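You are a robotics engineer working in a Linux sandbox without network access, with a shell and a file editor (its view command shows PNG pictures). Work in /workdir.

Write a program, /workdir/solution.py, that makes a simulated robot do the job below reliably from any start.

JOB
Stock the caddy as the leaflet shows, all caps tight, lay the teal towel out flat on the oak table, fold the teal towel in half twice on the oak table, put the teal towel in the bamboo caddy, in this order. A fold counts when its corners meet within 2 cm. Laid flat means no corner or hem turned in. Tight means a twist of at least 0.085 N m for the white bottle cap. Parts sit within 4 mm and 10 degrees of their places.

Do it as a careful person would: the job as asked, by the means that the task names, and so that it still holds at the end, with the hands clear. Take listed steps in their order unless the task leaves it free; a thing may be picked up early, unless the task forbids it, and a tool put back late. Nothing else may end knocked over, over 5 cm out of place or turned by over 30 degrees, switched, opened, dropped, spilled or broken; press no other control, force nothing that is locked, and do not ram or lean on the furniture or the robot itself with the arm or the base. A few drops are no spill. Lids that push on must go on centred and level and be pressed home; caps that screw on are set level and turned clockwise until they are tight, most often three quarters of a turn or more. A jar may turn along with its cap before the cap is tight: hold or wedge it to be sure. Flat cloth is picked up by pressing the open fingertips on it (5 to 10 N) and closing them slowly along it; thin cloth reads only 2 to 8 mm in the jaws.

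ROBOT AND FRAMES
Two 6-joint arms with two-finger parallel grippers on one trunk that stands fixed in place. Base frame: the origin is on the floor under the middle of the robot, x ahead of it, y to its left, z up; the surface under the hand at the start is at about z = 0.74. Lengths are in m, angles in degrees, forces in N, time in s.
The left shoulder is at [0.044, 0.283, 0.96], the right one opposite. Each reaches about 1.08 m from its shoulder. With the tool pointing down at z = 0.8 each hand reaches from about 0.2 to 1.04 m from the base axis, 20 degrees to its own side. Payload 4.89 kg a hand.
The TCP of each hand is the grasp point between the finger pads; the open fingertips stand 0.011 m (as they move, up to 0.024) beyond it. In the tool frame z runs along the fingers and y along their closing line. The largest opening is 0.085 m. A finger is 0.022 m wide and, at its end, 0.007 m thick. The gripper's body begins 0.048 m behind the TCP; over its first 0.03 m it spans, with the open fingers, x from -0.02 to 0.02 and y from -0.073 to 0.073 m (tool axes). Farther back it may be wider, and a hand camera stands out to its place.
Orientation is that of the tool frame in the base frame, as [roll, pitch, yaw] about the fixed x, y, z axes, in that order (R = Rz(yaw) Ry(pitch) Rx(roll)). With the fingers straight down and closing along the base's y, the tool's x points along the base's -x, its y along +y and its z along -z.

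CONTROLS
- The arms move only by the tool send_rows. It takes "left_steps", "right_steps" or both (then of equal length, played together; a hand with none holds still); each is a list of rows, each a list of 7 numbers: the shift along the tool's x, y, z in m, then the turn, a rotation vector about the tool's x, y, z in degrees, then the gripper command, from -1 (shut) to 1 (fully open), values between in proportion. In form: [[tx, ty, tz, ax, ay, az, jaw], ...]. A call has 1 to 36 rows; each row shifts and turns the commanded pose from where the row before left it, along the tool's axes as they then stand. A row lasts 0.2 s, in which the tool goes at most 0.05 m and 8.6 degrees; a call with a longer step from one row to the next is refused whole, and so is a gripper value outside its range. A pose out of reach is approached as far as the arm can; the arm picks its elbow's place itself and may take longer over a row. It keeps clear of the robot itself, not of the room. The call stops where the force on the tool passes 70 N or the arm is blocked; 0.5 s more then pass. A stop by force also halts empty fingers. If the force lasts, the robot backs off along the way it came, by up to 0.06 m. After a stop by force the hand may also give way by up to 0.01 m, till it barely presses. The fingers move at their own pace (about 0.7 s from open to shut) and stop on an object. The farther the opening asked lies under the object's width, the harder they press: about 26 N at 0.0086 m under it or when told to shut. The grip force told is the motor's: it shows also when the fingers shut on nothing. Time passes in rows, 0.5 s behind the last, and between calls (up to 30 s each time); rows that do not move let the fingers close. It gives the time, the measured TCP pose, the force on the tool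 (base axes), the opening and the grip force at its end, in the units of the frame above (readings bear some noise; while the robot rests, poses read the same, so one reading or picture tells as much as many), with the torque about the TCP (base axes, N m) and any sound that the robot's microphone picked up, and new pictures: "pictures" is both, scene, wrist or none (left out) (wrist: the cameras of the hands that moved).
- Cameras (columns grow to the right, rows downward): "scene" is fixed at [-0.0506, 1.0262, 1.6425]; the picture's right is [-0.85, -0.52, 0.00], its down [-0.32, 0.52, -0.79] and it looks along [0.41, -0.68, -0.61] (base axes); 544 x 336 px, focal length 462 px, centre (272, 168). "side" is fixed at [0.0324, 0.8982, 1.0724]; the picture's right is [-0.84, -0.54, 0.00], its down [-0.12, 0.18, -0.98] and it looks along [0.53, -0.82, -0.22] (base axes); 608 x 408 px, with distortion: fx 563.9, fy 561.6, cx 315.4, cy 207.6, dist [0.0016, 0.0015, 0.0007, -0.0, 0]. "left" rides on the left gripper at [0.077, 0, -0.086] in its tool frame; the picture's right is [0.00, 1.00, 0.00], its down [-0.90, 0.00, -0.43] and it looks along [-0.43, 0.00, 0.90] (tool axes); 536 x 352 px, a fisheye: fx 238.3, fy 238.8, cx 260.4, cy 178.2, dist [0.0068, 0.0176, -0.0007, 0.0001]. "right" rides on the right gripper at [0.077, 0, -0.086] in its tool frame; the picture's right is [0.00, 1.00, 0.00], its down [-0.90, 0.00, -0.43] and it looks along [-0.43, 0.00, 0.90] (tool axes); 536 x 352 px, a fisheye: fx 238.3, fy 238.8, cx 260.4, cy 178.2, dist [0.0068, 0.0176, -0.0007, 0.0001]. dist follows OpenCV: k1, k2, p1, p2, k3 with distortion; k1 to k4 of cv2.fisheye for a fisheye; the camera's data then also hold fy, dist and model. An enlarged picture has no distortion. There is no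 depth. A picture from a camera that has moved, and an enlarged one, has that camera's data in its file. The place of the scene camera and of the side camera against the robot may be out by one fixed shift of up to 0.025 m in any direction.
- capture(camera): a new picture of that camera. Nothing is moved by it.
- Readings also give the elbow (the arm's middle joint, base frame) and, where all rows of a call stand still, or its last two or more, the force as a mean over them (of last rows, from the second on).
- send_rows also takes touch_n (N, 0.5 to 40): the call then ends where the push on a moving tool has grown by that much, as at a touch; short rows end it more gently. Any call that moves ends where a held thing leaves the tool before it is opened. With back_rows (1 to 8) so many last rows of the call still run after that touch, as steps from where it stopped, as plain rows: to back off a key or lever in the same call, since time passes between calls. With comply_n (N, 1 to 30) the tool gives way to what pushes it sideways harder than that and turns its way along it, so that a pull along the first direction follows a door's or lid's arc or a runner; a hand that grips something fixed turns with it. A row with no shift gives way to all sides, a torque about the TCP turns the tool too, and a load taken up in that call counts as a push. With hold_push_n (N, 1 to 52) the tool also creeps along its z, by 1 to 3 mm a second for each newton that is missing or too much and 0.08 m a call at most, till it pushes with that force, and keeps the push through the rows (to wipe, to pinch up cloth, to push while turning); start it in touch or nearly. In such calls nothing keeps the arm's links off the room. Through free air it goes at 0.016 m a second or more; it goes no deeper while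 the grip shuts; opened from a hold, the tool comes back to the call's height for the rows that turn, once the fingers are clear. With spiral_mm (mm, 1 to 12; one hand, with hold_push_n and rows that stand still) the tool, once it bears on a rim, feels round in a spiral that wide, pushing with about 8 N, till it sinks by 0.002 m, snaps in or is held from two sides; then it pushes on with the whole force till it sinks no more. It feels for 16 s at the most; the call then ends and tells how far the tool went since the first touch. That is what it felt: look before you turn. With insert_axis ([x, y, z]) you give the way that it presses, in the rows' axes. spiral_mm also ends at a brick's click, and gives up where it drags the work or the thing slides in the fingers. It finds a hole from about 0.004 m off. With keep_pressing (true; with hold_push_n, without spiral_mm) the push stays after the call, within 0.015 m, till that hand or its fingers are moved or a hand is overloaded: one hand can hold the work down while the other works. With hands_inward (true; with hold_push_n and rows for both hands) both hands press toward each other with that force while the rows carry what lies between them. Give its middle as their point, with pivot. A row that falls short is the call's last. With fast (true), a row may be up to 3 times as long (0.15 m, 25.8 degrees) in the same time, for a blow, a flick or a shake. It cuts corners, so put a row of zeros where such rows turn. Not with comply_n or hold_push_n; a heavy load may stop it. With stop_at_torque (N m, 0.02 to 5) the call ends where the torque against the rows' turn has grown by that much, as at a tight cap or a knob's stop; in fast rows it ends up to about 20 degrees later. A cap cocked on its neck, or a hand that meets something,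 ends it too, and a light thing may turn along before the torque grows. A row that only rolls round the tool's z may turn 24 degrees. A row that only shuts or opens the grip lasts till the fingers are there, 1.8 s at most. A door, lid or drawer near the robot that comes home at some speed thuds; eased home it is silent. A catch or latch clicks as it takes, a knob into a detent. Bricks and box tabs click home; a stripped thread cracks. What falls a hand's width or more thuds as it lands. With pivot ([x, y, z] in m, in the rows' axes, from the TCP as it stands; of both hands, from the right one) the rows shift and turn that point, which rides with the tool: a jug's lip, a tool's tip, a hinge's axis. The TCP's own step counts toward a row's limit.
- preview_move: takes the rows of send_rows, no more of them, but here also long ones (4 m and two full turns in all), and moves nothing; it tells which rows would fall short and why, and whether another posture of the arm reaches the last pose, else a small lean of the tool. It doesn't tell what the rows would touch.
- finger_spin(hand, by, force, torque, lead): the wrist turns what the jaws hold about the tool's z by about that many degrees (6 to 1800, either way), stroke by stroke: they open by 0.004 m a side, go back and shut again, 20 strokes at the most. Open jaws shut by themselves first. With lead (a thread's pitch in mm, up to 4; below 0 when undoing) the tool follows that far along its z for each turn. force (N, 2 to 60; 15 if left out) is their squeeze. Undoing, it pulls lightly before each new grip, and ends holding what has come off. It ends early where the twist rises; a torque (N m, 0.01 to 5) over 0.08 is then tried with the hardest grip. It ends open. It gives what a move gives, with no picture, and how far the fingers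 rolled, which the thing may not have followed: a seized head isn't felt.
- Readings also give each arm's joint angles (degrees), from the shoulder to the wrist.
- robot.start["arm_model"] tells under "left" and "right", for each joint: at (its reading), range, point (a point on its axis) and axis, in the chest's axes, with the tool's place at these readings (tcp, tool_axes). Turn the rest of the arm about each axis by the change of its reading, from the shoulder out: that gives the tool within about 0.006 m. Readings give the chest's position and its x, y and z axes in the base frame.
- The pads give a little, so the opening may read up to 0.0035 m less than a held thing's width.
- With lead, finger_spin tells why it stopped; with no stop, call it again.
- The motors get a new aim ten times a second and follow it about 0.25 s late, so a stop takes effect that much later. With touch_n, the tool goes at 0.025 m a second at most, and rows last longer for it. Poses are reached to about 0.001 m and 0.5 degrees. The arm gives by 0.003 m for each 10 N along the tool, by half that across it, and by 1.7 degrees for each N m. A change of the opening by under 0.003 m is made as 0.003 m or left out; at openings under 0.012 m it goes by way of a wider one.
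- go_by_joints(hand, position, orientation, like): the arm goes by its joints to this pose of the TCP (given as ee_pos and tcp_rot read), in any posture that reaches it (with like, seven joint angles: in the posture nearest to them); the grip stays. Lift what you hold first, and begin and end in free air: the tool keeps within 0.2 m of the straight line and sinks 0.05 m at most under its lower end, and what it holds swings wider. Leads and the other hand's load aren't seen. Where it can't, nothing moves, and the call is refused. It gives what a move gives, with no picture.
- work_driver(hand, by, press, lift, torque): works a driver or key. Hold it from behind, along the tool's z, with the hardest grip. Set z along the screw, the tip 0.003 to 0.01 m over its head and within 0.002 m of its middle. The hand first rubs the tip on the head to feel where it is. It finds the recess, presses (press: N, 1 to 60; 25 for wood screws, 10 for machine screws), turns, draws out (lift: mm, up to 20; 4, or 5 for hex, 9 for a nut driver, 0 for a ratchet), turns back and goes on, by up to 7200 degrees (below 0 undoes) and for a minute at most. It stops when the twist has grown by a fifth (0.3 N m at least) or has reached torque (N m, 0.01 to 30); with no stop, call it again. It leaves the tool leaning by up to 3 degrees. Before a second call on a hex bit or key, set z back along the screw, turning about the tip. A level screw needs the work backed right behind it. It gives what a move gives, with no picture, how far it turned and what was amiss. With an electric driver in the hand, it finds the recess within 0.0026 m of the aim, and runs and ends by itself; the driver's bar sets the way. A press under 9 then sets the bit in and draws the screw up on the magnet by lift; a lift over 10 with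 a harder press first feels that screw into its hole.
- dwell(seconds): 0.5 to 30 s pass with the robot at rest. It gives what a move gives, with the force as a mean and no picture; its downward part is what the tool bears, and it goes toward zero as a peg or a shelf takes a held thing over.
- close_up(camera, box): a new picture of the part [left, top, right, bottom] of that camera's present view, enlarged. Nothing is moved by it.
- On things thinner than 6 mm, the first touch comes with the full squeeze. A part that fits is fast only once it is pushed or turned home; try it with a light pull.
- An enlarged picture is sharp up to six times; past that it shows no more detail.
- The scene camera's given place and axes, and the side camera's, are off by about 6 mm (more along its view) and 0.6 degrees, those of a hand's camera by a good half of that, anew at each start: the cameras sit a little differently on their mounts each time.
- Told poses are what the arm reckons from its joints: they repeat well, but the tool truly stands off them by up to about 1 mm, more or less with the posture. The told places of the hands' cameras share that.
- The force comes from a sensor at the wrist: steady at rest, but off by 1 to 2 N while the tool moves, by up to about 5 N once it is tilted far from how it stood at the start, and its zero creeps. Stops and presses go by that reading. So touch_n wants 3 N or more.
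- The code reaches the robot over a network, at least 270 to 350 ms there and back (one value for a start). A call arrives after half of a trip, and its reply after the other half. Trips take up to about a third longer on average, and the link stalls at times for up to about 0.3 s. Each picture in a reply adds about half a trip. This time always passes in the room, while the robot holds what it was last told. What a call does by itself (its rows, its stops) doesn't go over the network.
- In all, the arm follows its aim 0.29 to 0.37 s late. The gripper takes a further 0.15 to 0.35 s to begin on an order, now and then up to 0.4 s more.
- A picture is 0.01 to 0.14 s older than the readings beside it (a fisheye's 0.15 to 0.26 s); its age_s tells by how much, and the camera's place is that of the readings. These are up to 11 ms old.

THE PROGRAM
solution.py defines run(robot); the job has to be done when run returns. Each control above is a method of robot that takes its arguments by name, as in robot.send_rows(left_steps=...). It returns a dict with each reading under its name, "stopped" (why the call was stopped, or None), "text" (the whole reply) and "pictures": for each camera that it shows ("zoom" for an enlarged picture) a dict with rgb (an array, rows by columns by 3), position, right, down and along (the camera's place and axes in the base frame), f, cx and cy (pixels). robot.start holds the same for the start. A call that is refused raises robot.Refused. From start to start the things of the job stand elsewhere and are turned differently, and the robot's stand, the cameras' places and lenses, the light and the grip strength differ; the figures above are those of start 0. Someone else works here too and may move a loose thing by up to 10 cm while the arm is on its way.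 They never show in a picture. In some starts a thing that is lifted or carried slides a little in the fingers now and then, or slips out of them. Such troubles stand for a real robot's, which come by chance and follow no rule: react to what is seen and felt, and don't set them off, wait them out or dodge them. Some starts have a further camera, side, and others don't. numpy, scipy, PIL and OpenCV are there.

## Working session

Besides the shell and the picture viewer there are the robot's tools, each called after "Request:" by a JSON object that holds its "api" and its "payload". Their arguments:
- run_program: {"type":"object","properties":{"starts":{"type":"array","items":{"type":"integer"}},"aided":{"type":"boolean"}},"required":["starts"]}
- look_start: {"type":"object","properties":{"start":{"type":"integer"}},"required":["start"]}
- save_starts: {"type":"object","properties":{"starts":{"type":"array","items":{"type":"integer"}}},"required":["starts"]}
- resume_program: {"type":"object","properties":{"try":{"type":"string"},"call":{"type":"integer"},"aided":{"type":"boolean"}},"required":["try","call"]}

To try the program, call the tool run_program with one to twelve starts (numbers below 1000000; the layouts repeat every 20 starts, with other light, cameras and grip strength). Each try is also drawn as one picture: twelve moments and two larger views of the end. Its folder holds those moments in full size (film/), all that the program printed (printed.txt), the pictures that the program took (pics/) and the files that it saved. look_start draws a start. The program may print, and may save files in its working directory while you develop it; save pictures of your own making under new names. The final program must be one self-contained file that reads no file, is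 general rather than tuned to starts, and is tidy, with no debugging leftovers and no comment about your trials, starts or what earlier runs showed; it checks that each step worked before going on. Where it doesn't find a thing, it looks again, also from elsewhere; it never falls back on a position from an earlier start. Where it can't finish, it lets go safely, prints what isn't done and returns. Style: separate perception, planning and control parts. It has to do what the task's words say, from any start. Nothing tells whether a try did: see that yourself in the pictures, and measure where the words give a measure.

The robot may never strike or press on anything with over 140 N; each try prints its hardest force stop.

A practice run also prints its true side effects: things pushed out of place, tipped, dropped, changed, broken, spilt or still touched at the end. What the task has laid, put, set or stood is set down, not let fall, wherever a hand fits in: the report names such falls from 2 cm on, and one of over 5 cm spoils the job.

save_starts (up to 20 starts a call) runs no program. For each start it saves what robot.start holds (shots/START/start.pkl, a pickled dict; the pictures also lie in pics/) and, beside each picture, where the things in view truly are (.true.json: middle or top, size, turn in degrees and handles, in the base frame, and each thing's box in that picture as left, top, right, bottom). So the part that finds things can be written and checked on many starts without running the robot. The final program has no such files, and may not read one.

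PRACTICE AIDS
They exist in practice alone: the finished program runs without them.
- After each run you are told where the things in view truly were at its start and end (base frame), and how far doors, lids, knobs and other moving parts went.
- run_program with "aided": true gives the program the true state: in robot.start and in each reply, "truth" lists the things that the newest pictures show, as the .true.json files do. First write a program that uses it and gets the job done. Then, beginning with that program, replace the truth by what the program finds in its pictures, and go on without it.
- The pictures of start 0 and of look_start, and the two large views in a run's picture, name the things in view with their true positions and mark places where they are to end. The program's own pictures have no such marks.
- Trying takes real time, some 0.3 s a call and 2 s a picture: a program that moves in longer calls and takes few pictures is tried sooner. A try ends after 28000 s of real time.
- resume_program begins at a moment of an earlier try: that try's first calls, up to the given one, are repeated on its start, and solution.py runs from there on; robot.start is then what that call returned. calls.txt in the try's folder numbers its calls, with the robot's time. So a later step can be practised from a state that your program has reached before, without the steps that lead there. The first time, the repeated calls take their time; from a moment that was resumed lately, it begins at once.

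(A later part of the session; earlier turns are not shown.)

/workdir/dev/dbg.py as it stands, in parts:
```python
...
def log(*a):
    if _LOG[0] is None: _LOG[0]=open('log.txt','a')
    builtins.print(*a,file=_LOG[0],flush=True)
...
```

Request:
{"api": "run_program", "payload": {"starts": [30,32,34,37,38,39], "aided": true}}

```text
start 30: the program ran to its end; ended at 261 s after 134 calls; force stops 0; side effects: spa brush is still touched; spa cover is still touched; picture: runs/025_start30/film.png
truly, at the start (base frame, m): micellar water bottle middle [0.477, 0.394, 0.791], turned -102.0 degrees; cotton pad jar middle [0.715, -0.067, 0.773], turned -40.0 degrees; face brush middle [0.787, 0.24, 0.787], turned 161.0 degrees; white bottle cap middle [0.631, 0.264, 0.749], turned 10.0 degrees; bamboo jar lid middle [0.547, 0.319, 0.747], turned -6.0 degrees; brush cover middle [0.766, 0.176, 0.753], turned -117.0 degrees; teal towel middle [0.674, -0.472, 0.761], its own corners [[0.691, -0.409, 0.743], [0.708, -0.527, 0.743], [0.641, -0.582, 0.796], [0.631, -0.37, 0.743]], 35% lying open; oak table top [0.738, -0.02, 0.74], turned -90.0 degrees; bamboo caddy top [0.538, 0.125, 0.75], turned -90.0 degrees; bamboo caddy middle [0.578, 0.125, 0.756], turned -90.0 degrees; dust cover middle [0.703, 0.495, 0.745], turned -90.0 degrees; purple colour pan middle [0.623, 0.495, 0.745], turned -90.0 degrees; orange colour pan middle [0.543, 0.495, 0.745], turned -90.0 degrees; leaflet middle [0.953, 0.094, 0.873], turned -93.0 degrees; dust cover middle [0.703, 0.57, 0.745], turned -90.0 degrees; pink colour pan middle [0.623, 0.57, 0.745], turned -90.0 degrees
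truly, at the end (base frame, m): micellar water bottle middle [0.683, 0.191, 0.801], turned -12.0 degrees; cotton pad jar middle [0.683, 0.126, 0.783], turned -130.0 degrees; face brush middle [0.578, -0.046, 0.787], turned 167.0 degrees; white bottle cap middle [0.631, 0.264, 0.749], turned 10.0 degrees; bamboo jar lid middle [0.547, 0.319, 0.747], turned -6.0 degrees; brush cover middle [0.583, -0.047, 0.829], turned -144.0 degrees; teal towel middle [0.674, -0.472, 0.761], its own corners [[0.691, -0.409, 0.743], [0.708, -0.527, 0.743], [0.641, -0.582, 0.796], [0.631, -0.37, 0.743]], 35% lying open; oak table top [0.738, -0.02, 0.74], turned -90.0 degrees; bamboo caddy top [0.538, 0.125, 0.75], turned -90.0 degrees; bamboo caddy middle [0.578, 0.125, 0.756], turned -90.0 degrees; leaflet middle [0.953, 0.094, 0.873], turned -93.0 degrees; cream pot middle [0.508, -0.69, 0.785], turned -90.0 degrees; hair claw middle [0.618, -0.68, 0.792], turned -20.0 degrees
setback: a pose was out of reach
setback: a pose was out of reach
setback: the cover did not go onto its body
^^^^^^
  File "solution.py", line 939, in go
    self.rig.move({self.hand: list(poses)}, **options)
    ~~~~~~~~~~~~~^^^^^^^^^^^^^^^^^^^^^^^^^^^^^^^^^^^^^
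  File "solution.py", line 804, in move
    raise Setback(self.stopped or "a pose was out of reach")
<run_path>.Setback: a pose was out of reach

start 32: the program ran to its end; ended at 306 s after 166 calls; force stops 1, the hardest at 70 N; side effects: spa brush is still touched; spa cover is still touched; picture: runs/025_start32/film.png
truly, at the start (base frame, m): micellar water bottle middle [0.43, 0.517, 0.791], turned 133.0 degrees; cotton pad jar middle [0.286, 0.494, 0.773], turned 103.0 degrees; face brush middle [0.352, 0.486, 0.787], turned -170.0 degrees; white bottle cap middle [0.605, 0.467, 0.749], turned -53.0 degrees; bamboo jar lid middle [0.601, 0.276, 0.747], turned 114.0 degrees; brush cover middle [0.508, 0.451, 0.753], turned -149.0 degrees; teal towel middle [0.49, -0.3, 0.758], its own corners [[0.51, -0.215, 0.743], [0.539, -0.342, 0.742], [0.477, -0.433, 0.785], [0.399, -0.198, 0.743]], 40% lying open; oak table top [0.538, 0.13, 0.74], turned -90.0 degrees; bamboo caddy top [0.338, 0.275, 0.75], turned -90.0 degrees; bamboo caddy middle [0.378, 0.275, 0.756], turned -90.0 degrees; leaflet middle [0.767, 0.248, 0.873], turned -87.0 degrees; dust cover middle [0.503, 0.645, 0.745], turned -90.0 degrees; purple colour pan middle [0.423, 0.645, 0.745], turned -90.0 degrees; orange colour pan middle [0.343, 0.645, 0.745], turned -90.0 degrees; dust cover middle [0.503, 0.72, 0.745], turned -90.0 degrees; pink colour pan middle [0.423, 0.72, 0.745], turned -90.0 degrees
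truly, at the end (base frame, m): micellar water bottle middle [0.482, 0.341, 0.801], turned 28.0 degrees; cotton pad jar middle [0.483, 0.276, 0.783], turned -7.0 degrees; face brush middle [0.484, 0.103, 0.787], turned -164.0 degrees; white bottle cap middle [0.605, 0.467, 0.749], turned -53.0 degrees; bamboo jar lid middle [0.601, 0.276, 0.747], turned 114.0 degrees; brush cover middle [0.485, 0.103, 0.829], turned -144.0 degrees; teal towel middle [0.49, -0.3, 0.758], its own corners [[0.51, -0.215, 0.743], [0.539, -0.342, 0.742], [0.477, -0.433, 0.785], [0.399, -0.198, 0.743]], 40% lying open; oak table top [0.538, 0.13, 0.74], turned -90.0 degrees; bamboo caddy top [0.338, 0.275, 0.75], turned -90.0 degrees; bamboo caddy middle [0.378, 0.275, 0.756], turned -90.0 degrees; hair claw middle [0.418, -0.53, 0.792], turned -20.0 degrees; leaflet middle [0.767, 0.248, 0.873], turned -87.0 degrees; cream pot middle [0.308, -0.54, 0.785], turned -90.0 degrees; folded blue shorts middle [0.369, -0.595, 0.764], turned -89.0 degrees; folded purple shorts middle [0.362, -0.598, 0.748], turned -91.0 degrees; yellow dish middle [0.573, -0.52, 0.751], turned -90.0 degrees
setback: stopped in row 5 (left hand): the held thing left the tool; the commanded pose is now the measured one
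setback: stopped in row 3 (left hand): the held thing left the tool; the commanded pose is now the measured one
setback: a pose was out of reach
setback: the cover did not go onto its body
^^^^^^^^^^^^^^^^^^
  File "solution.py", line 804, in move
    raise Setback(self.stopped or "a pose was out of reach")
<run_path>.Setback: stopped in row 5 (left hand): the force on the tool passed its limit at 70 N (the readings are from after the stop); the commanded pose is now the measured one

start 34: the program ran to its end; ended at 279 s after 161 calls; force stops 0; side effects: none; picture: runs/025_start34/film.png
truly, at the start (base frame, m): micellar water bottle middle [0.379, 0.349, 0.791], turned 95.0 degrees; cotton pad jar middle [0.282, 0.269, 0.773], turned 152.0 degrees; face brush middle [0.611, 0.207, 0.787], turned -147.0 degrees; white bottle cap middle [0.292, 0.395, 0.749], turned 94.0 degrees; bamboo jar lid middle [0.508, 0.289, 0.747], turned 109.0 degrees; brush cover middle [0.609, 0.079, 0.753], turned -39.0 degrees; teal towel middle [0.465, -0.381, 0.759], its own corners [[0.485, -0.31, 0.743], [0.504, -0.431, 0.743], [0.42, -0.526, 0.744], [0.418, -0.266, 0.743]], 38% lying open; oak table top [0.538, -0.02, 0.74], turned -90.0 degrees; bamboo caddy top [0.431, 0.007, 0.75], turned 16.0 degrees; leaflet middle [0.767, 0.12, 0.873], turned -90.0 degrees; bamboo caddy middle [0.42, 0.046, 0.756], turned 16.0 degrees; yellow dish middle [0.573, -0.67, 0.751], turned -90.0 degrees; pink shorts middle [0.752, -0.709, 0.776], its own corners (two of the hem, then the upper outer ends) [[0.706, -0.699, 0.744], [0.715, -0.829, 0.744], [0.82, -0.828, 0.748], [0.845, -0.679, 0.745]], the middle of its top edge [0.772, -0.785, 0.744], 18% lying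 open; dust cover middle [0.503, 0.495, 0.745], turned -90.0 degrees; laundry basket middle [0.758, -0.73, 0.782], turned -90.0 degrees
truly, at the end (base frame, m): micellar water bottle middle [0.328, 0.128, 0.801], turned 110.0 degrees; cotton pad jar middle [0.392, 0.147, 0.783], turned 168.0 degrees; face brush middle [0.458, 0.166, 0.797], turned -85.0 degrees; white bottle cap middle [0.292, 0.395, 0.749], turned 94.0 degrees; bamboo jar lid middle [0.508, 0.289, 0.747], turned 109.0 degrees; brush cover middle [0.458, 0.166, 0.839], turned 24.0 degrees; teal towel middle [0.465, -0.381, 0.759], its own corners [[0.485, -0.31, 0.743], [0.504, -0.431, 0.743], [0.42, -0.526, 0.744], [0.418, -0.266, 0.743]], 38% lying open; oak table top [0.538, -0.02, 0.74], turned -90.0 degrees; bamboo caddy top [0.431, 0.007, 0.75], turned 16.0 degrees; bamboo caddy middle [0.42, 0.046, 0.756], turned 16.0 degrees; leaflet middle [0.767, 0.12, 0.873], turned -90.0 degrees; purple colour pan middle [0.423, 0.495, 0.745], turned -90.0 degrees; dust cover middle [0.503, 0.495, 0.745], turned -90.0 degrees; hair claw middle [0.418, -0.68, 0.792], turned -20.0 degrees; orange colour pan middle [0.343, 0.495, 0.745], turned -90.0 degrees; cream pot middle [0.308, -0.69, 0.785], turned -90.0 degrees
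setback: a pose was out of reach
setback: a pose was out of reach
setback: a pose was out of reach
setback: a pose was out of reach
^^^^^^
  File "solution.py", line 939, in go
    self.rig.move({self.hand: list(poses)}, **options)
    ~~~~~~~~~~~~~^^^^^^^^^^^^^^^^^^^^^^^^^^^^^^^^^^^^^
  File "solution.py", line 804, in move
    raise Setback(self.stopped or "a pose was out of reach")
<run_path>.Setback: a pose was out of reach

start 37: the program ran to its end; ended at 269 s after 152 calls; force stops 1, the hardest at 70 N; side effects: spa brush is still touched; spa cover is still touched; picture: runs/025_start37/film.png
truly, at the start (base frame, m): micellar water bottle middle [0.257, 0.282, 0.791], turned 112.0 degrees; cotton pad jar middle [0.365, 0.334, 0.773], turned 167.0 degrees; face brush middle [0.621, 0.024, 0.787], turned -167.0 degrees; white bottle cap middle [0.614, 0.223, 0.749], turned 100.0 degrees; bamboo jar lid middle [0.606, 0.364, 0.747], turned 9.0 degrees; brush cover middle [0.612, 0.087, 0.753], turned -84.0 degrees; teal towel middle [0.463, -0.459, 0.759], its own corners [[0.498, -0.397, 0.743], [0.487, -0.521, 0.742], [0.44, -0.585, 0.776], [0.422, -0.372, 0.743]], 38% lying open; oak table top [0.538, -0.02, 0.74], turned -90.0 degrees; bamboo caddy top [0.433, 0.007, 0.75], turned 8.0 degrees; leaflet middle [0.767, 0.12, 0.873], turned -90.0 degrees; bamboo caddy middle [0.427, 0.047, 0.756], turned 8.0 degrees; dust cover middle [0.503, 0.495, 0.745], turned -90.0 degrees; purple colour pan middle [0.423, 0.495, 0.745], turned -90.0 degrees
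truly, at the end (base frame, m): micellar water bottle middle [0.347, 0.141, 0.801], turned 163.0 degrees; cotton pad jar middle [0.412, 0.151, 0.783], turned 176.0 degrees; face brush middle [0.464, 0.264, 0.788], turned -142.0 degrees; white bottle cap middle [0.614, 0.223, 0.749], turned 100.0 degrees; bamboo jar lid middle [0.606, 0.364, 0.747], turned 9.0 degrees; brush cover middle [0.47, 0.265, 0.829], turned -64.0 degrees; teal towel middle [0.463, -0.459, 0.759], its own corners [[0.498, -0.397, 0.743], [0.487, -0.521, 0.742], [0.44, -0.585, 0.776], [0.422, -0.372, 0.743]], 38% lying open; oak table top [0.538, -0.02, 0.74], turned -90.0 degrees; bamboo caddy top [0.433, 0.007, 0.75], turned 9.0 degrees; bamboo caddy middle [0.427, 0.047, 0.756], turned 9.0 degrees; dust cover middle [0.503, 0.495, 0.745], turned -90.0 degrees; purple colour pan middle [0.423, 0.495, 0.745], turned -90.0 degrees; orange colour pan middle [0.343, 0.495, 0.745], turned -90.0 degrees; dust cover middle [0.268, 0.495, 0.745], turned -90.0 degrees; dust cover middle [0.503, 0.57, 0.745], turned -90.0 degrees; pink colour pan middle [0.423, 0.57, 0.745], turned -90.0 degrees
setback: a pose was out of reach
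setback: a pose was out of reach
setback: the cover did not go onto its body
^^^^^^^^^^^^^^^^^^
  File "solution.py", line 804, in move
    raise Setback(self.stopped or "a pose was out of reach")
<run_path>.Setback: stopped in row 5 (left hand): the force on the tool passed its limit at 70 N (the readings are from after the stop); the commanded pose is now the measured one

start 38: the program ran to its end; ended at 199 s after 109 calls; force stops 0; side effects: spa brush is still touched; spa cover is still touched; picture: runs/025_start38/film.png
truly, at the start (base frame, m): micellar water bottle middle [0.407, 0.377, 0.791], turned -91.0 degrees; cotton pad jar middle [0.54, 0.512, 0.773], turned -172.0 degrees; face brush middle [0.66, 0.055, 0.787], turned 75.0 degrees; white bottle cap middle [0.328, 0.431, 0.749], turned 76.0 degrees; bamboo jar lid middle [0.534, 0.404, 0.747], turned -107.0 degrees; brush cover middle [0.661, 0.369, 0.753], turned -18.0 degrees; teal towel middle [0.627, -0.331, 0.759], its own corners [[0.651, -0.245, 0.743], [0.668, -0.375, 0.743], [0.604, -0.476, 0.776], [0.591, -0.246, 0.743]], 36% lying open; oak table top [0.638, 0.08, 0.74], turned -90.0 degrees; bamboo caddy top [0.438, 0.225, 0.75], turned -90.0 degrees; leaflet middle [0.864, 0.228, 0.873], turned -90.0 degrees; bamboo caddy middle [0.478, 0.225, 0.756], turned -90.0 degrees; dust cover middle [0.603, 0.595, 0.745], turned -90.0 degrees; purple colour pan middle [0.523, 0.595, 0.745], turned -90.0 degrees; hair claw middle [0.518, -0.58, 0.792], turned -20.0 degrees
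truly, at the end (base frame, m): micellar water bottle middle [0.582, 0.292, 0.801], turned -1.0 degrees; cotton pad jar middle [0.583, 0.225, 0.783], turned 113.0 degrees; face brush middle [0.579, 0.054, 0.787], turned 76.0 degrees; white bottle cap middle [0.328, 0.431, 0.749], turned 76.0 degrees; bamboo jar lid middle [0.534, 0.404, 0.747], turned -107.0 degrees; brush cover middle [0.583, 0.053, 0.829], turned -18.0 degrees; teal towel middle [0.627, -0.331, 0.759], its own corners [[0.651, -0.245, 0.743], [0.668, -0.375, 0.743], [0.604, -0.476, 0.776], [0.591, -0.246, 0.743]], 36% lying open; oak table top [0.638, 0.08, 0.74], turned -90.0 degrees; bamboo caddy top [0.438, 0.225, 0.75], turned -90.0 degrees; bamboo caddy middle [0.478, 0.225, 0.756], turned -90.0 degrees; leaflet middle [0.864, 0.228, 0.873], turned -90.0 degrees; cream pot middle [0.408, -0.59, 0.785], turned -90.0 degrees; hair claw middle [0.518, -0.58, 0.792], turned -20.0 degrees; folded blue shorts middle [0.469, -0.645, 0.764], turned -89.0 degrees; folded purple shorts middle [0.461, -0.648, 0.748], turned -91.0 degrees; yellow dish middle [0.673, -0.57, 0.751], turned -90.0 degrees
setback: a pose was out of reach
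setback: the cover did not go onto its body
^^^^^^
  File "solution.py", line 939, in go
    self.rig.move({self.hand: list(poses)}, **options)
    ~~~~~~~~~~~~~^^^^^^^^^^^^^^^^^^^^^^^^^^^^^^^^^^^^^
  File "solution.py", line 804, in move
    raise Setback(self.stopped or "a pose was out of reach")
<run_path>.Setback: a pose was out of reach

start 39: the program ran to its end; ended at 244 s after 141 calls; force stops 0; side effects: spa brush is still touched; spa cover is still touched; picture: runs/025_start39/film.png
truly, at the start (base frame, m): micellar water bottle middle [0.303, 0.336, 0.791], turned 69.0 degrees; cotton pad jar middle [0.597, 0.365, 0.773], turned 28.0 degrees; face brush middle [0.663, 0.206, 0.787], turned -130.0 degrees; white bottle cap middle [0.346, 0.413, 0.749], turned -25.0 degrees; bamboo jar lid middle [0.473, 0.365, 0.747], turned 118.0 degrees; brush cover middle [0.657, 0.269, 0.753], turned -37.0 degrees; teal towel middle [0.551, -0.383, 0.76], its own corners [[0.572, -0.296, 0.743], [0.595, -0.427, 0.742], [0.55, -0.436, 0.779], [0.476, -0.276, 0.743]], 35% lying open; oak table top [0.588, 0.08, 0.74], turned -90.0 degrees; bamboo caddy top [0.501, 0.099, 0.75], turned 10.0 degrees; leaflet middle [0.817, 0.22, 0.873], turned -90.0 degrees; dust cover middle [0.553, 0.595, 0.745], turned -90.0 degrees; bamboo caddy middle [0.494, 0.138, 0.756], turned 10.0 degrees; purple colour pan middle [0.473, 0.595, 0.745], turned -90.0 degrees; orange colour pan middle [0.393, 0.595, 0.745], turned -90.0 degrees; dust cover middle [0.553, 0.67, 0.745], turned -90.0 degrees; pink colour pan middle [0.473, 0.67, 0.745], turned -90.0 degrees
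truly, at the end (base frame, m): micellar water bottle middle [0.412, 0.23, 0.801], turned 112.0 degrees; cotton pad jar middle [0.476, 0.241, 0.783], turned 7.0 degrees; face brush middle [0.647, 0.263, 0.787], turned 151.0 degrees; white bottle cap middle [0.346, 0.413, 0.749], turned -25.0 degrees; bamboo jar lid middle [0.473, 0.365, 0.747], turned 118.0 degrees; brush cover middle [0.647, 0.263, 0.828], turned -117.0 degrees; teal towel middle [0.551, -0.383, 0.76], its own corners [[0.572, -0.296, 0.743], [0.595, -0.427, 0.742], [0.55, -0.436, 0.779], [0.476, -0.276, 0.743]], 35% lying open; oak table top [0.588, 0.08, 0.74], turned -90.0 degrees; bamboo caddy top [0.501, 0.098, 0.75], turned 10.0 degrees; leaflet middle [0.817, 0.22, 0.873], turned -90.0 degrees; bamboo caddy middle [0.494, 0.138, 0.756], turned 10.0 degrees; hair claw middle [0.468, -0.58, 0.792], turned -20.0 degrees; cream pot middle [0.358, -0.59, 0.785], turned -90.0 degrees; dust cover middle [0.553, 0.595, 0.745], turned -90.0 degrees; folded blue shorts middle [0.419, -0.645, 0.764], turned -89.0 degrees; folded purple shorts middle [0.411, -0.648, 0.748], turned -91.0 degrees
setback: a pose was out of reach
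setback: the cover did not go onto its body
^^^^^^
  File "solution.py", line 939, in go
    self.rig.move({self.hand: list(poses)}, **options)
    ~~~~~~~~~~~~~^^^^^^^^^^^^^^^^^^^^^^^^^^^^^^^^^^^^^
  File "solution.py", line 804, in move
    raise Setback(self.stopped or "a pose was out of reach")
<run_path>.Setback: a pose was out of reach
```

```bash
cd /workdir; cat > lg.sh <<'E'
#!/bin/bash
# lg.sh RUN_START [from to width]
f=$1; [ -f "$f" ] || f=$(ls -d runs/*_start$1* | tail -1)/log.txt
sed -E 's/ +/ /g; s/STOP:stopped in row ([0-9]+) \((left|right) hand\): the force on the tool ch[^;]*/TOUCH/; s/np.float64//g; s/array//g; s/(\.[0-9]{4})[0-9]+/\1/g; s/hold_push_n/push/; s/touch_n/tch/' "$f" | sed -n "${2:-1},${3:-\$}p" | cut -c1-${4:-170}
E
./lg.sh 38 1 200; grep -h real runs/025*/log.txt
```

```text
1 t3 l [0.62 0.0998 1.0803] y0 F[-0.1, 0.2, 0.0] T0.02 w0.0853 g0.1 r [ 0.621 -0.4492 1.0801] y0 F[0.1, 0.0, 0.1] T0.0 w0.0853 g0.1 
2 look left
3 look right
4 t8 l [0.6201 0.4205 1.0801] y0 F[0.0, -0.3, -0.3] T0.01 w0.0853 g0.1 r [ 0.6193 -0.2217 1.08 ] y0 F[0.1, -0.4, 0.3] T0.0 w0.0853 g0.0 
5 look left
6 look right
7 t13 l [0.3804 0.4195 1.08 ] y0 F[0.2, 0.1, -0.1] T0.02 w0.0853 g0.2 r [ 0.4008 -0.2193 1.08 ] y0 F[-0.1, 0.0, 0.2] T0.0 w0.0853 g0.1 
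8 look left
9 look right
10 t17 l [0.3791 0.1003 1.08 ] y0 F[-0.1, 0.4, 0.4] T-0.01 w0.0853 g0.1 r [ 0.3995 -0.45 1.0804] y0 F[0.2, 0.5, 0.0] T0.0 w0.0853 g0.1 
11 look left
12 look right
 CADDY err [-3.1 2.7] -0.0 share 0.40 
13 t23 l [0.565 0.2278 0.9194] y-90 F[-0.3, -0.3, 0.4] T-0.01 w0.0853 g0.0 
14 look left
15 t27 l [0.5649 0.2275 0.9209] y0 F[0.0, -0.5, 0.2] T0.0 w0.0853 g0.0 
16 look left
17 t32 l [0.565 0.2277 0.92 ] y90 F[-0.1, -0.2, 0.1] T-0.01 w0.0853 g0.0 
18 look left
 CADDY err [-0.7 0.4] -0.0 share 0.85 [-2.3 3.7 -5.3 -0.1 0.9 -1.6]
 SEARCH bottle 4 [('0.77', [0.406, 0.378]), ('0.39', [0.411, 0.371])]
 SEARCH jar 4 [('0.78', [0.54, 0.513]), ('0.29', [0.883, 0.265])]
 SEARCH brush 4 [('0.82', [0.66, 0.055]), ('0.40', [0.667, 0.636])]
 SEARCH cover 4 [('0.87', [0.661, 0.37]), ('0.55', [0.52, 0.663])]
 SEARCH lid 4 [('0.81', [0.533, 0.405]), ('0.33', [0.62, -0.217])]
 SEARCH cap 4 [('0.90', [0.327, 0.432]), ('0.42', [0.77, 0.349])]
== stand brush
 GRASP ((0.0), 0)
20 t42 l [0.6597 0.0547 0.9196] y0 F[0.0, 0.2, -0.1] T-0.02 w0.0493 g0.1 
21 look left
 PART brush [0.6596 0.0549 0.74 ] moved 0.0003 err [-0.4 -0.1] like 0.6828
22 t45 l [0.6595 0.0548 0.8704] y0 F[0.1, -0.1, 0.4] T0.0 w0.0493 g0.0 
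23 look left
 PART brush [0.6592 0.055 0.74 ] moved 0.0004 err [-0.8 -0. ] like 0.6705
24 t49 l [0.6594 0.0551 0.7997] y0 F[-0.2, -0.3, 0.0] T-0.01 w0.0493 g0.0 tch=5 
25 t51 l [0.6594 0.0551 0.7996] y0 F[0.2, 0.0, 0.1] T0.0 w0.0252 g37.8 
26 look left
 HOLD brush in [ 0.3 0. 59.6] fit [-0.4 0. 59.9] p0.0 centre [-0.4 0. 12.9] true [-0.6 -0.1 12.6] 0 like 0.38
 CARRY 0.790
27 t54 l [0.6593 0.0549 0.8499] y0 F[0.1, 0.1, -0.6] T-0.01 w0.0252 g38.2 
28 t56 l [0.5827 0.1554 0.8497] y0 F[0.2, -0.4, -0.4] T0.0 w0.0252 g37.8 
29 look left
 HOLD brush in [-0.4 0. 59.9] fit [15. 0. 45.1] p-12.6 centre [ 4.8 0. -0.8] true [-0.3 -0.4 12.7] 0 like 0.00
 CADDY err [-0.1 0.7] 0.0 share 0.69 
30 t58 l [0.5833 0.1558 0.8395] y-0 F[0.1, -0.5, -0.1] T0.02 w0.0252 g37.7 
31 t60 l [0.5834 0.1559 0.81 ] y-0 F[0.2, 0.0, 0.2] T0.0 w0.0252 g38.3 tch=4 
32 t62 l [0.5834 0.1559 0.8099] y-0 F[0.3, 0.0, 0.3] T0.0 w0.0391 g0.1 
33 t63 l [0.5832 0.1555 0.9098] y-0 F[0.3, 0.0, -0.6] T-0.01 w0.0391 g0.1 
34 look left
 INCADDY brush [0.5833 0.1557 0.75 ] err [-0.7 -0.3] like 0.6060
== stand jar
 GRASP ((-15.0), 0)
36 t68 l [0.5381 0.5123 0.9203] y-15 F[0.1, -0.5, 0.2] T-0.02 w0.0799 g0.0 
37 look left
 PART jar [0.5405 0.512 0.74 ] moved 0.0011 err [ 0.5 -0. ] like 0.7969
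38 t70 l [0.5405 0.5116 0.8429] y-15 F[-0.2, -0.1, 0.2] T0.01 w0.0799 g0.2 
39 look left
 PART jar [0.5402 0.5118 0.74 ] moved 0.0003 err [ 0.2 -0.2] like 0.8316
40 t74 l [0.5401 0.5115 0.7953] y-15 F[0.2, -0.2, 0.2] T0.0 w0.0799 g0.0 tch=5 
41 t76 l [0.54 0.5114 0.7954] y-15 F[-0.3, -0.2, 0.1] T-0.01 w0.0558 g39.5 
42 look left
 HOLD jar in [-0.2 0. 55.4] fit [-0.3 0. 55. ] p0.0 centre [-0.3 0. 21.7] true [-0.1 -0.4 22.4] 0 like 0.77
 CARRY 0.790
43 t78 l [0.5402 0.5121 0.8447] y-15 F[-0.2, 0.0, -1.7] T-0.01 w0.0558 g39.5 
44 t82 l [0.5814 0.2263 0.8472] y-90 F[-0.1, 0.2, -1.5] T-0.01 w0.0558 g39.3 
45 look left
 HOLD jar in [-0.3 0. 55. ] fit [-0.6 0. 55. ] p0.2 centre [-0.4 0. 21.7] true [-0.3 -0.4 22.2] 0 like 0.73
 CADDY err [-0.7 0.3] -0.1 share 0.57 
46 t84 l [0.5823 0.2246 0.836 ] y-90 F[0.0, 0.0, -1.3] T0.02 w0.0558 g39.4 
47 t86 l [0.5826 0.2251 0.8055] y-90 F[0.3, -0.1, 0.3] T0.01 w0.0558 g39.6 tch=4 
48 t87 l [0.5826 0.2252 0.8055] y-90 F[0.2, 0.0, 0.4] T0.0 w0.07 g0.1 
49 t89 l [0.5822 0.2256 0.9092] y-90 F[-0.2, -0.2, -0.7] T-0.01 w0.07 g0.1 
50 look left
 INCADDY jar [0.5826 0.2253 0.75 ] err [-0.4 0.3] like 0.7683
== stand bottle
 GRASP ((0.0), 0)
52 t94 l [0.4076 0.3786 0.9203] y-0 F[0.2, 0.0, 0.1] T0.0 w0.066 g0.0 
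53 look left
 PART bottle [0.4072 0.3779 0.74 ] moved 0.0011 err [0.2 0.9] like 0.8173
54 t96 l [0.4069 0.3776 0.8779] y-0 F[0.2, -0.3, 0.2] T0.01 w0.066 g0.0 
55 look left
 PART bottle [0.4068 0.3776 0.74 ] moved 0.0005 err [-0.2 0.6] like 0.7707
56 t100 l [0.407 0.3774 0.8084] y-0 F[-0.1, -0.4, 0.4] T0.0 w0.066 g0.1 tch=5 
57 t103 l [0.4069 0.3772 0.8084] y-0 F[0.3, -0.2, 0.6] T0.01 w0.0415 g39.9 
58 look left
 HOLD bottle in [-0. 0. 68.4] fit [-0.2 0. 68.4] p0.0 centre [-0.2 0. 17.4] true [-0.1 -0.2 17.4] 0 like 0.68
 CARRY 0.790
59 t104 l [0.4069 0.3775 0.8581] y-0 F[-0.2, 0.2, -1.3] T-0.01 w0.0415 g39.1 
60 t108 l [0.5827 0.292 0.8587] y90 F[-0.4, -0.2, -1.0] T-0.01 w0.0415 g39.3 
61 look left
 HOLD bottle in [-0.2 0. 68.4] fit [-0.7 0. 68. ] p0.7 centre [-0.1 0. 17. ] true [-0.1 -0.3 17.7] 0 like 0.73
 CADDY err [-1. 0.5] -0.0 share 0.66 
62 t110 l [0.582 0.291 0.8485] y90 F[0.1, -0.2, -0.8] T0.0 w0.0415 g39.4 
63 t112 l [0.5815 0.2916 0.8184] y90 F[0.1, -0.2, 0.3] T0.01 w0.0415 g39.5 tch=4 
64 t114 l [0.5815 0.2916 0.8184] y90 F[0.1, -0.1, 0.6] T0.01 w0.0568 g0.0 
65 t116 l [0.5812 0.2916 0.9095] y90 F[-0.2, 0.2, -0.3] T-0.03 w0.0568 g0.1 
66 look left
 INCADDY bottle [0.5812 0.2921 0.75 ] err [-0.8 0.1] like 0.7230
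== push_on cover
 GRASP ((0.0), 0)
68 t120 l [0.6615 0.37 0.9199] y0 F[-0.4, -0.4, 0.0] T0.0 w0.0527 g0.1 
69 look left
 PART cover [0.6611 0.3695 0.74 ] moved 0.0002 err [0.1 0.5] like 0.7863
70 t123 l [0.6613 0.3698 0.8034] y-0 F[-0.1, 0.1, 0.5] T-0.01 w0.0527 g0.0 
71 look left
 PART cover [0.6611 0.3697 0.74 ] moved 0.0002 err [0.1 0.7] like 0.8403
72 t126 l [0.6615 0.3699 0.7702] y-0 F[-0.2, -0.1, 0.4] T0.0 w0.0527 g0.0 tch=5 
73 t128 l [0.6615 0.3699 0.7702] y-0 F[-0.3, 0.1, 0.2] T0.0 w0.0279 g39.5 
74 look left
 HOLD cover in [ 0.4 -0. 30.2] fit [-0.7 0. 30.9] p0.0 centre [-0.7 0. 17.4] true [ 0.5 0. 16.2] 0 like 0.86
 CARRY 0.869
75 t131 l [0.6603 0.3701 0.8986] y-0 F[-0.1, 0.2, -0.2] T-0.02 w0.0279 g40.1 
76 t134 l [0.6285 0.1556 0.9005] y-0 F[0.0, 0.8, 0.1] T0.01 w0.0279 g39.5 
77 look left
 HOLD cover in [-0.7 0. 30.9] fit [-1.1 0. 32.3] p-3.4 centre [-1.9 0. 18.8] true [ 0.6 0.5 16.5] 1 like 0.81
 CADDY err [-0.9 0.9] -0.2 share 0.72 
 INCADDY brush [0.5834 0.1558 0.75 ] err [-0.6 -0.2] like 0.8257
78 t137 l [0.5838 0.156 0.8791] y-0 F[0.1, 0.0, 0.4] T-0.02 w0.0279 g39.5 
79 t139 l [0.5841 0.156 0.8566] y-0 F[0.2, 0.4, 0.9] T0.01 w0.0279 g40.0 tch=4 TOUCH; the commanded pose now li
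80 t141 l [0.5849 0.1558 0.8562] y-0 F[-0.6, 0.6, 9.2] T0.0 w0.0279 g40.2 push=8 
81 t142 l [0.5851 0.1557 0.8553] y-0 F[-1.5, 0.7, 13.9] T-0.01 w0.0279 g39.9 push=15 heard: snap
82 t144 l [0.5849 0.1557 0.8554] y-0 F[0.3, 0.3, 0.2] T-0.01 w0.0415 g0.1 
83 t146 l [0.5837 0.1558 0.9037] y-0 F[-0.1, 0.1, -0.2] T-0.02 w0.0415 g0.0 
84 t148 l [0.5838 0.1557 0.9036] y-0 F[-0.2, -0.1, -0.5] T-0.02 w0.0 g32.0 
85 t150 l [0.5834 0.1557 0.8987] y-0 F[-0.2, 0.3, 0.4] T0.0 w0.0 g31.9 
86 t152 l [0.5843 0.1558 0.8761] y-0 F[0.1, 0.0, 1.4] T0.01 w0.0 g30.3 tch=4 TOUCH; the commanded pose now li
87 t153 l [0.5851 0.1556 0.8755] y-0 F[-2.1, 0.1, 26.8] T0.01 w0.0 g29.6 push=28 
88 t155 l [0.5841 0.156 0.9089] y-0 F[0.2, 0.1, 0.0] T-0.04 w0.0 g32.0 
PRINT setback: a pose was out of reach
== recover
89 t156 l [0.5841 0.156 0.9088] y-0 F[0.3, 0.0, -0.2] T-0.04 w0.0201 g0.0 
90 t158 l [0.5838 0.1564 0.9294] y-0 F[0.5, -0.2, -0.4] T-0.03 w0.0201 g0.0 
== push_on cover
 GRASP ((0.0), 0)
92 t160 l [0.583 0.1555 0.92 ] y-0 F[0.1, 0.1, 0.3] T-0.01 w0.052 g0.2 
93 look left
 INCADDY cover [0.5843 0.1556 0.825 ] err [ 0.3 -0.4] like 0.7683
 PART cover [0.5843 0.1556 0.825 ] moved 0.0009 err [ 0.3 -0.4] like 0.7683
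94 t162 l [0.5848 0.1554 0.8883] y-0 F[-0.1, 0.1, 0.1] T0.01 w0.052 g0.0 
95 look left
 INCADDY cover [0.584 0.1556 0.825 ] err [ 0. -0.4] like 0.7786
 PART cover [0.584 0.1556 0.825 ] moved 0.0002 err [ 0. -0.4] like 0.7786
96 t165 l [0.5838 0.1553 0.8555] y-0 F[0.3, 0.3, 0.2] T0.0 w0.052 g0.1 tch=5 
97 t167 l [0.5838 0.1553 0.8556] y-0 F[0.3, 0.1, 0.2] T0.0 w0.0279 g39.6 
98 look left
 HOLD cover in [-0.2 0. 30.6] fit [-1.5 0. 31.2] p0.0 centre [-1.5 0. 17.7] true [-0.2 -0.3 16.6] 0 like 0.84
 CARRY 0.869
99 t169 l [0.5839 0.156 0.8989] y-0 F[0.4, 0.2, -0.7] T-0.02 w0.0279 g39.8 
100 t170 l [0.6287 0.1562 0.8994] y-0 F[-0.2, 0.4, -0.6] T0.01 w0.0279 g39.9 
101 look left
 HOLD cover in [-1.5 0. 31.2] fit [-1.3 0. 31.7] p-2.9 centre [-2. 0. 18.2] true [-0.4 -0.1 16.4] 0 like 0.81
 CADDY err [-0.7 0.9] -0.0 share 0.70 
 INCADDY brush [0.5794 0.1538 0.75 ] err [-49.6 -2.2] like 0.0
102 t173 l [0.5788 0.1531 0.8803] y-0 F[0.4, -0.3, -0.1] T0.01 w0.0279 g40.2 
103 t174 l [0.5792 0.1528 0.8773] y-0 F[0.7, -0.2, 0.8] T0.0 w0.0279 g39.6 tch=4 TOUCH; the commanded pose now li
104 t176 l [0.5793 0.1531 0.8772] y-0 F[0.8, -0.6, 6.9] T0.0 w0.0279 g40.0 push=8 
105 t193 l [0.5783 0.1511 0.8766] y-0 F[2.8, 2.1, 7.2] T-0.01 w0.0279 g39.9 push=8 spiral_mm=3 the left tool went since the first touch: [-0.0011, -0.0019, -0.0008]
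PRINT setback: the cover did not go onto its body
== recover
== set_aside
 CARRY 0.861
106 t194 l [0.5771 0.1514 0.8877] y-0 F[0.5, 0.6, -0.6] T-0.02 w0.0279 g39.6 
107 t196 l [0.5789 0.0553 0.8916] y-0 F[0.4, 0.5, -0.6] T0.0 w0.0279 g40.1 
108 look left
 HOLD cover in [-1.5 0. 31.2] fit [-0.8 0. 30.1] p-1.3 centre [-1.1 0. 16.6] true [-1. -0.3 16.6] 4 like 0.84
109 t199 l [0.5827 0.0531 0.8043] y-0 F[-2.2, 3.4, 47.6] T0.0 w0.0292 g36.2 
Traceback (most recent call last):
 File "solution.py", line 856, in persist
 return step()
 File "solution.py", line 1197, in <lambda>
 persist(lambda: self.push_on(closure), 4, self.recover)
 ~~~~~~~~~~~~^^^^^^^^^
 File "solution.py", line 1237, in g
 r=f(*a,**k)
 File "solution.py", line 1152, in push_on
 raise Setback(f"the {closure.name} did not go onto its body")
<run_path>.Setback: the cover did not go onto its body

During handling of the above exception, another exception occurred:

Traceback (most recent call last):
 File "solution.py", line 1266, in run
 try: _run(_Robot(robot))
 ~~~~^^^^^^^^^^^^^^^
 File "solution.py", line 1204, in run
 Stocker(rig, scene).stock()
 ~~~~~~~~~~~~~~~~~~~~~~~~~^^
 File "solution.py", line 1197, in stock
 persist(lambda: self.push_on(closure), 4, self.recover)
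 ~~~~~~~^^^^^^^^^^^^^^^^^^^^^^^^^^^^^^^^^^^^^^^^^^^^^^^^
 File "solution.py", line 861, in persist
 recover()
 ~~~~~~~^^
 File "solution.py", line 1237, in g
 r=f(*a,**k)
 File "solution.py", line 1070, in recover
 self.set_aside()
 ~~~~~~~~~~~~~~^^
 File "solution.py", line 1237, in g
 r=f(*a,**k)
real 479 s
real 525 s
real 477 s
real 488 s
real 350 s
real 431 s
```

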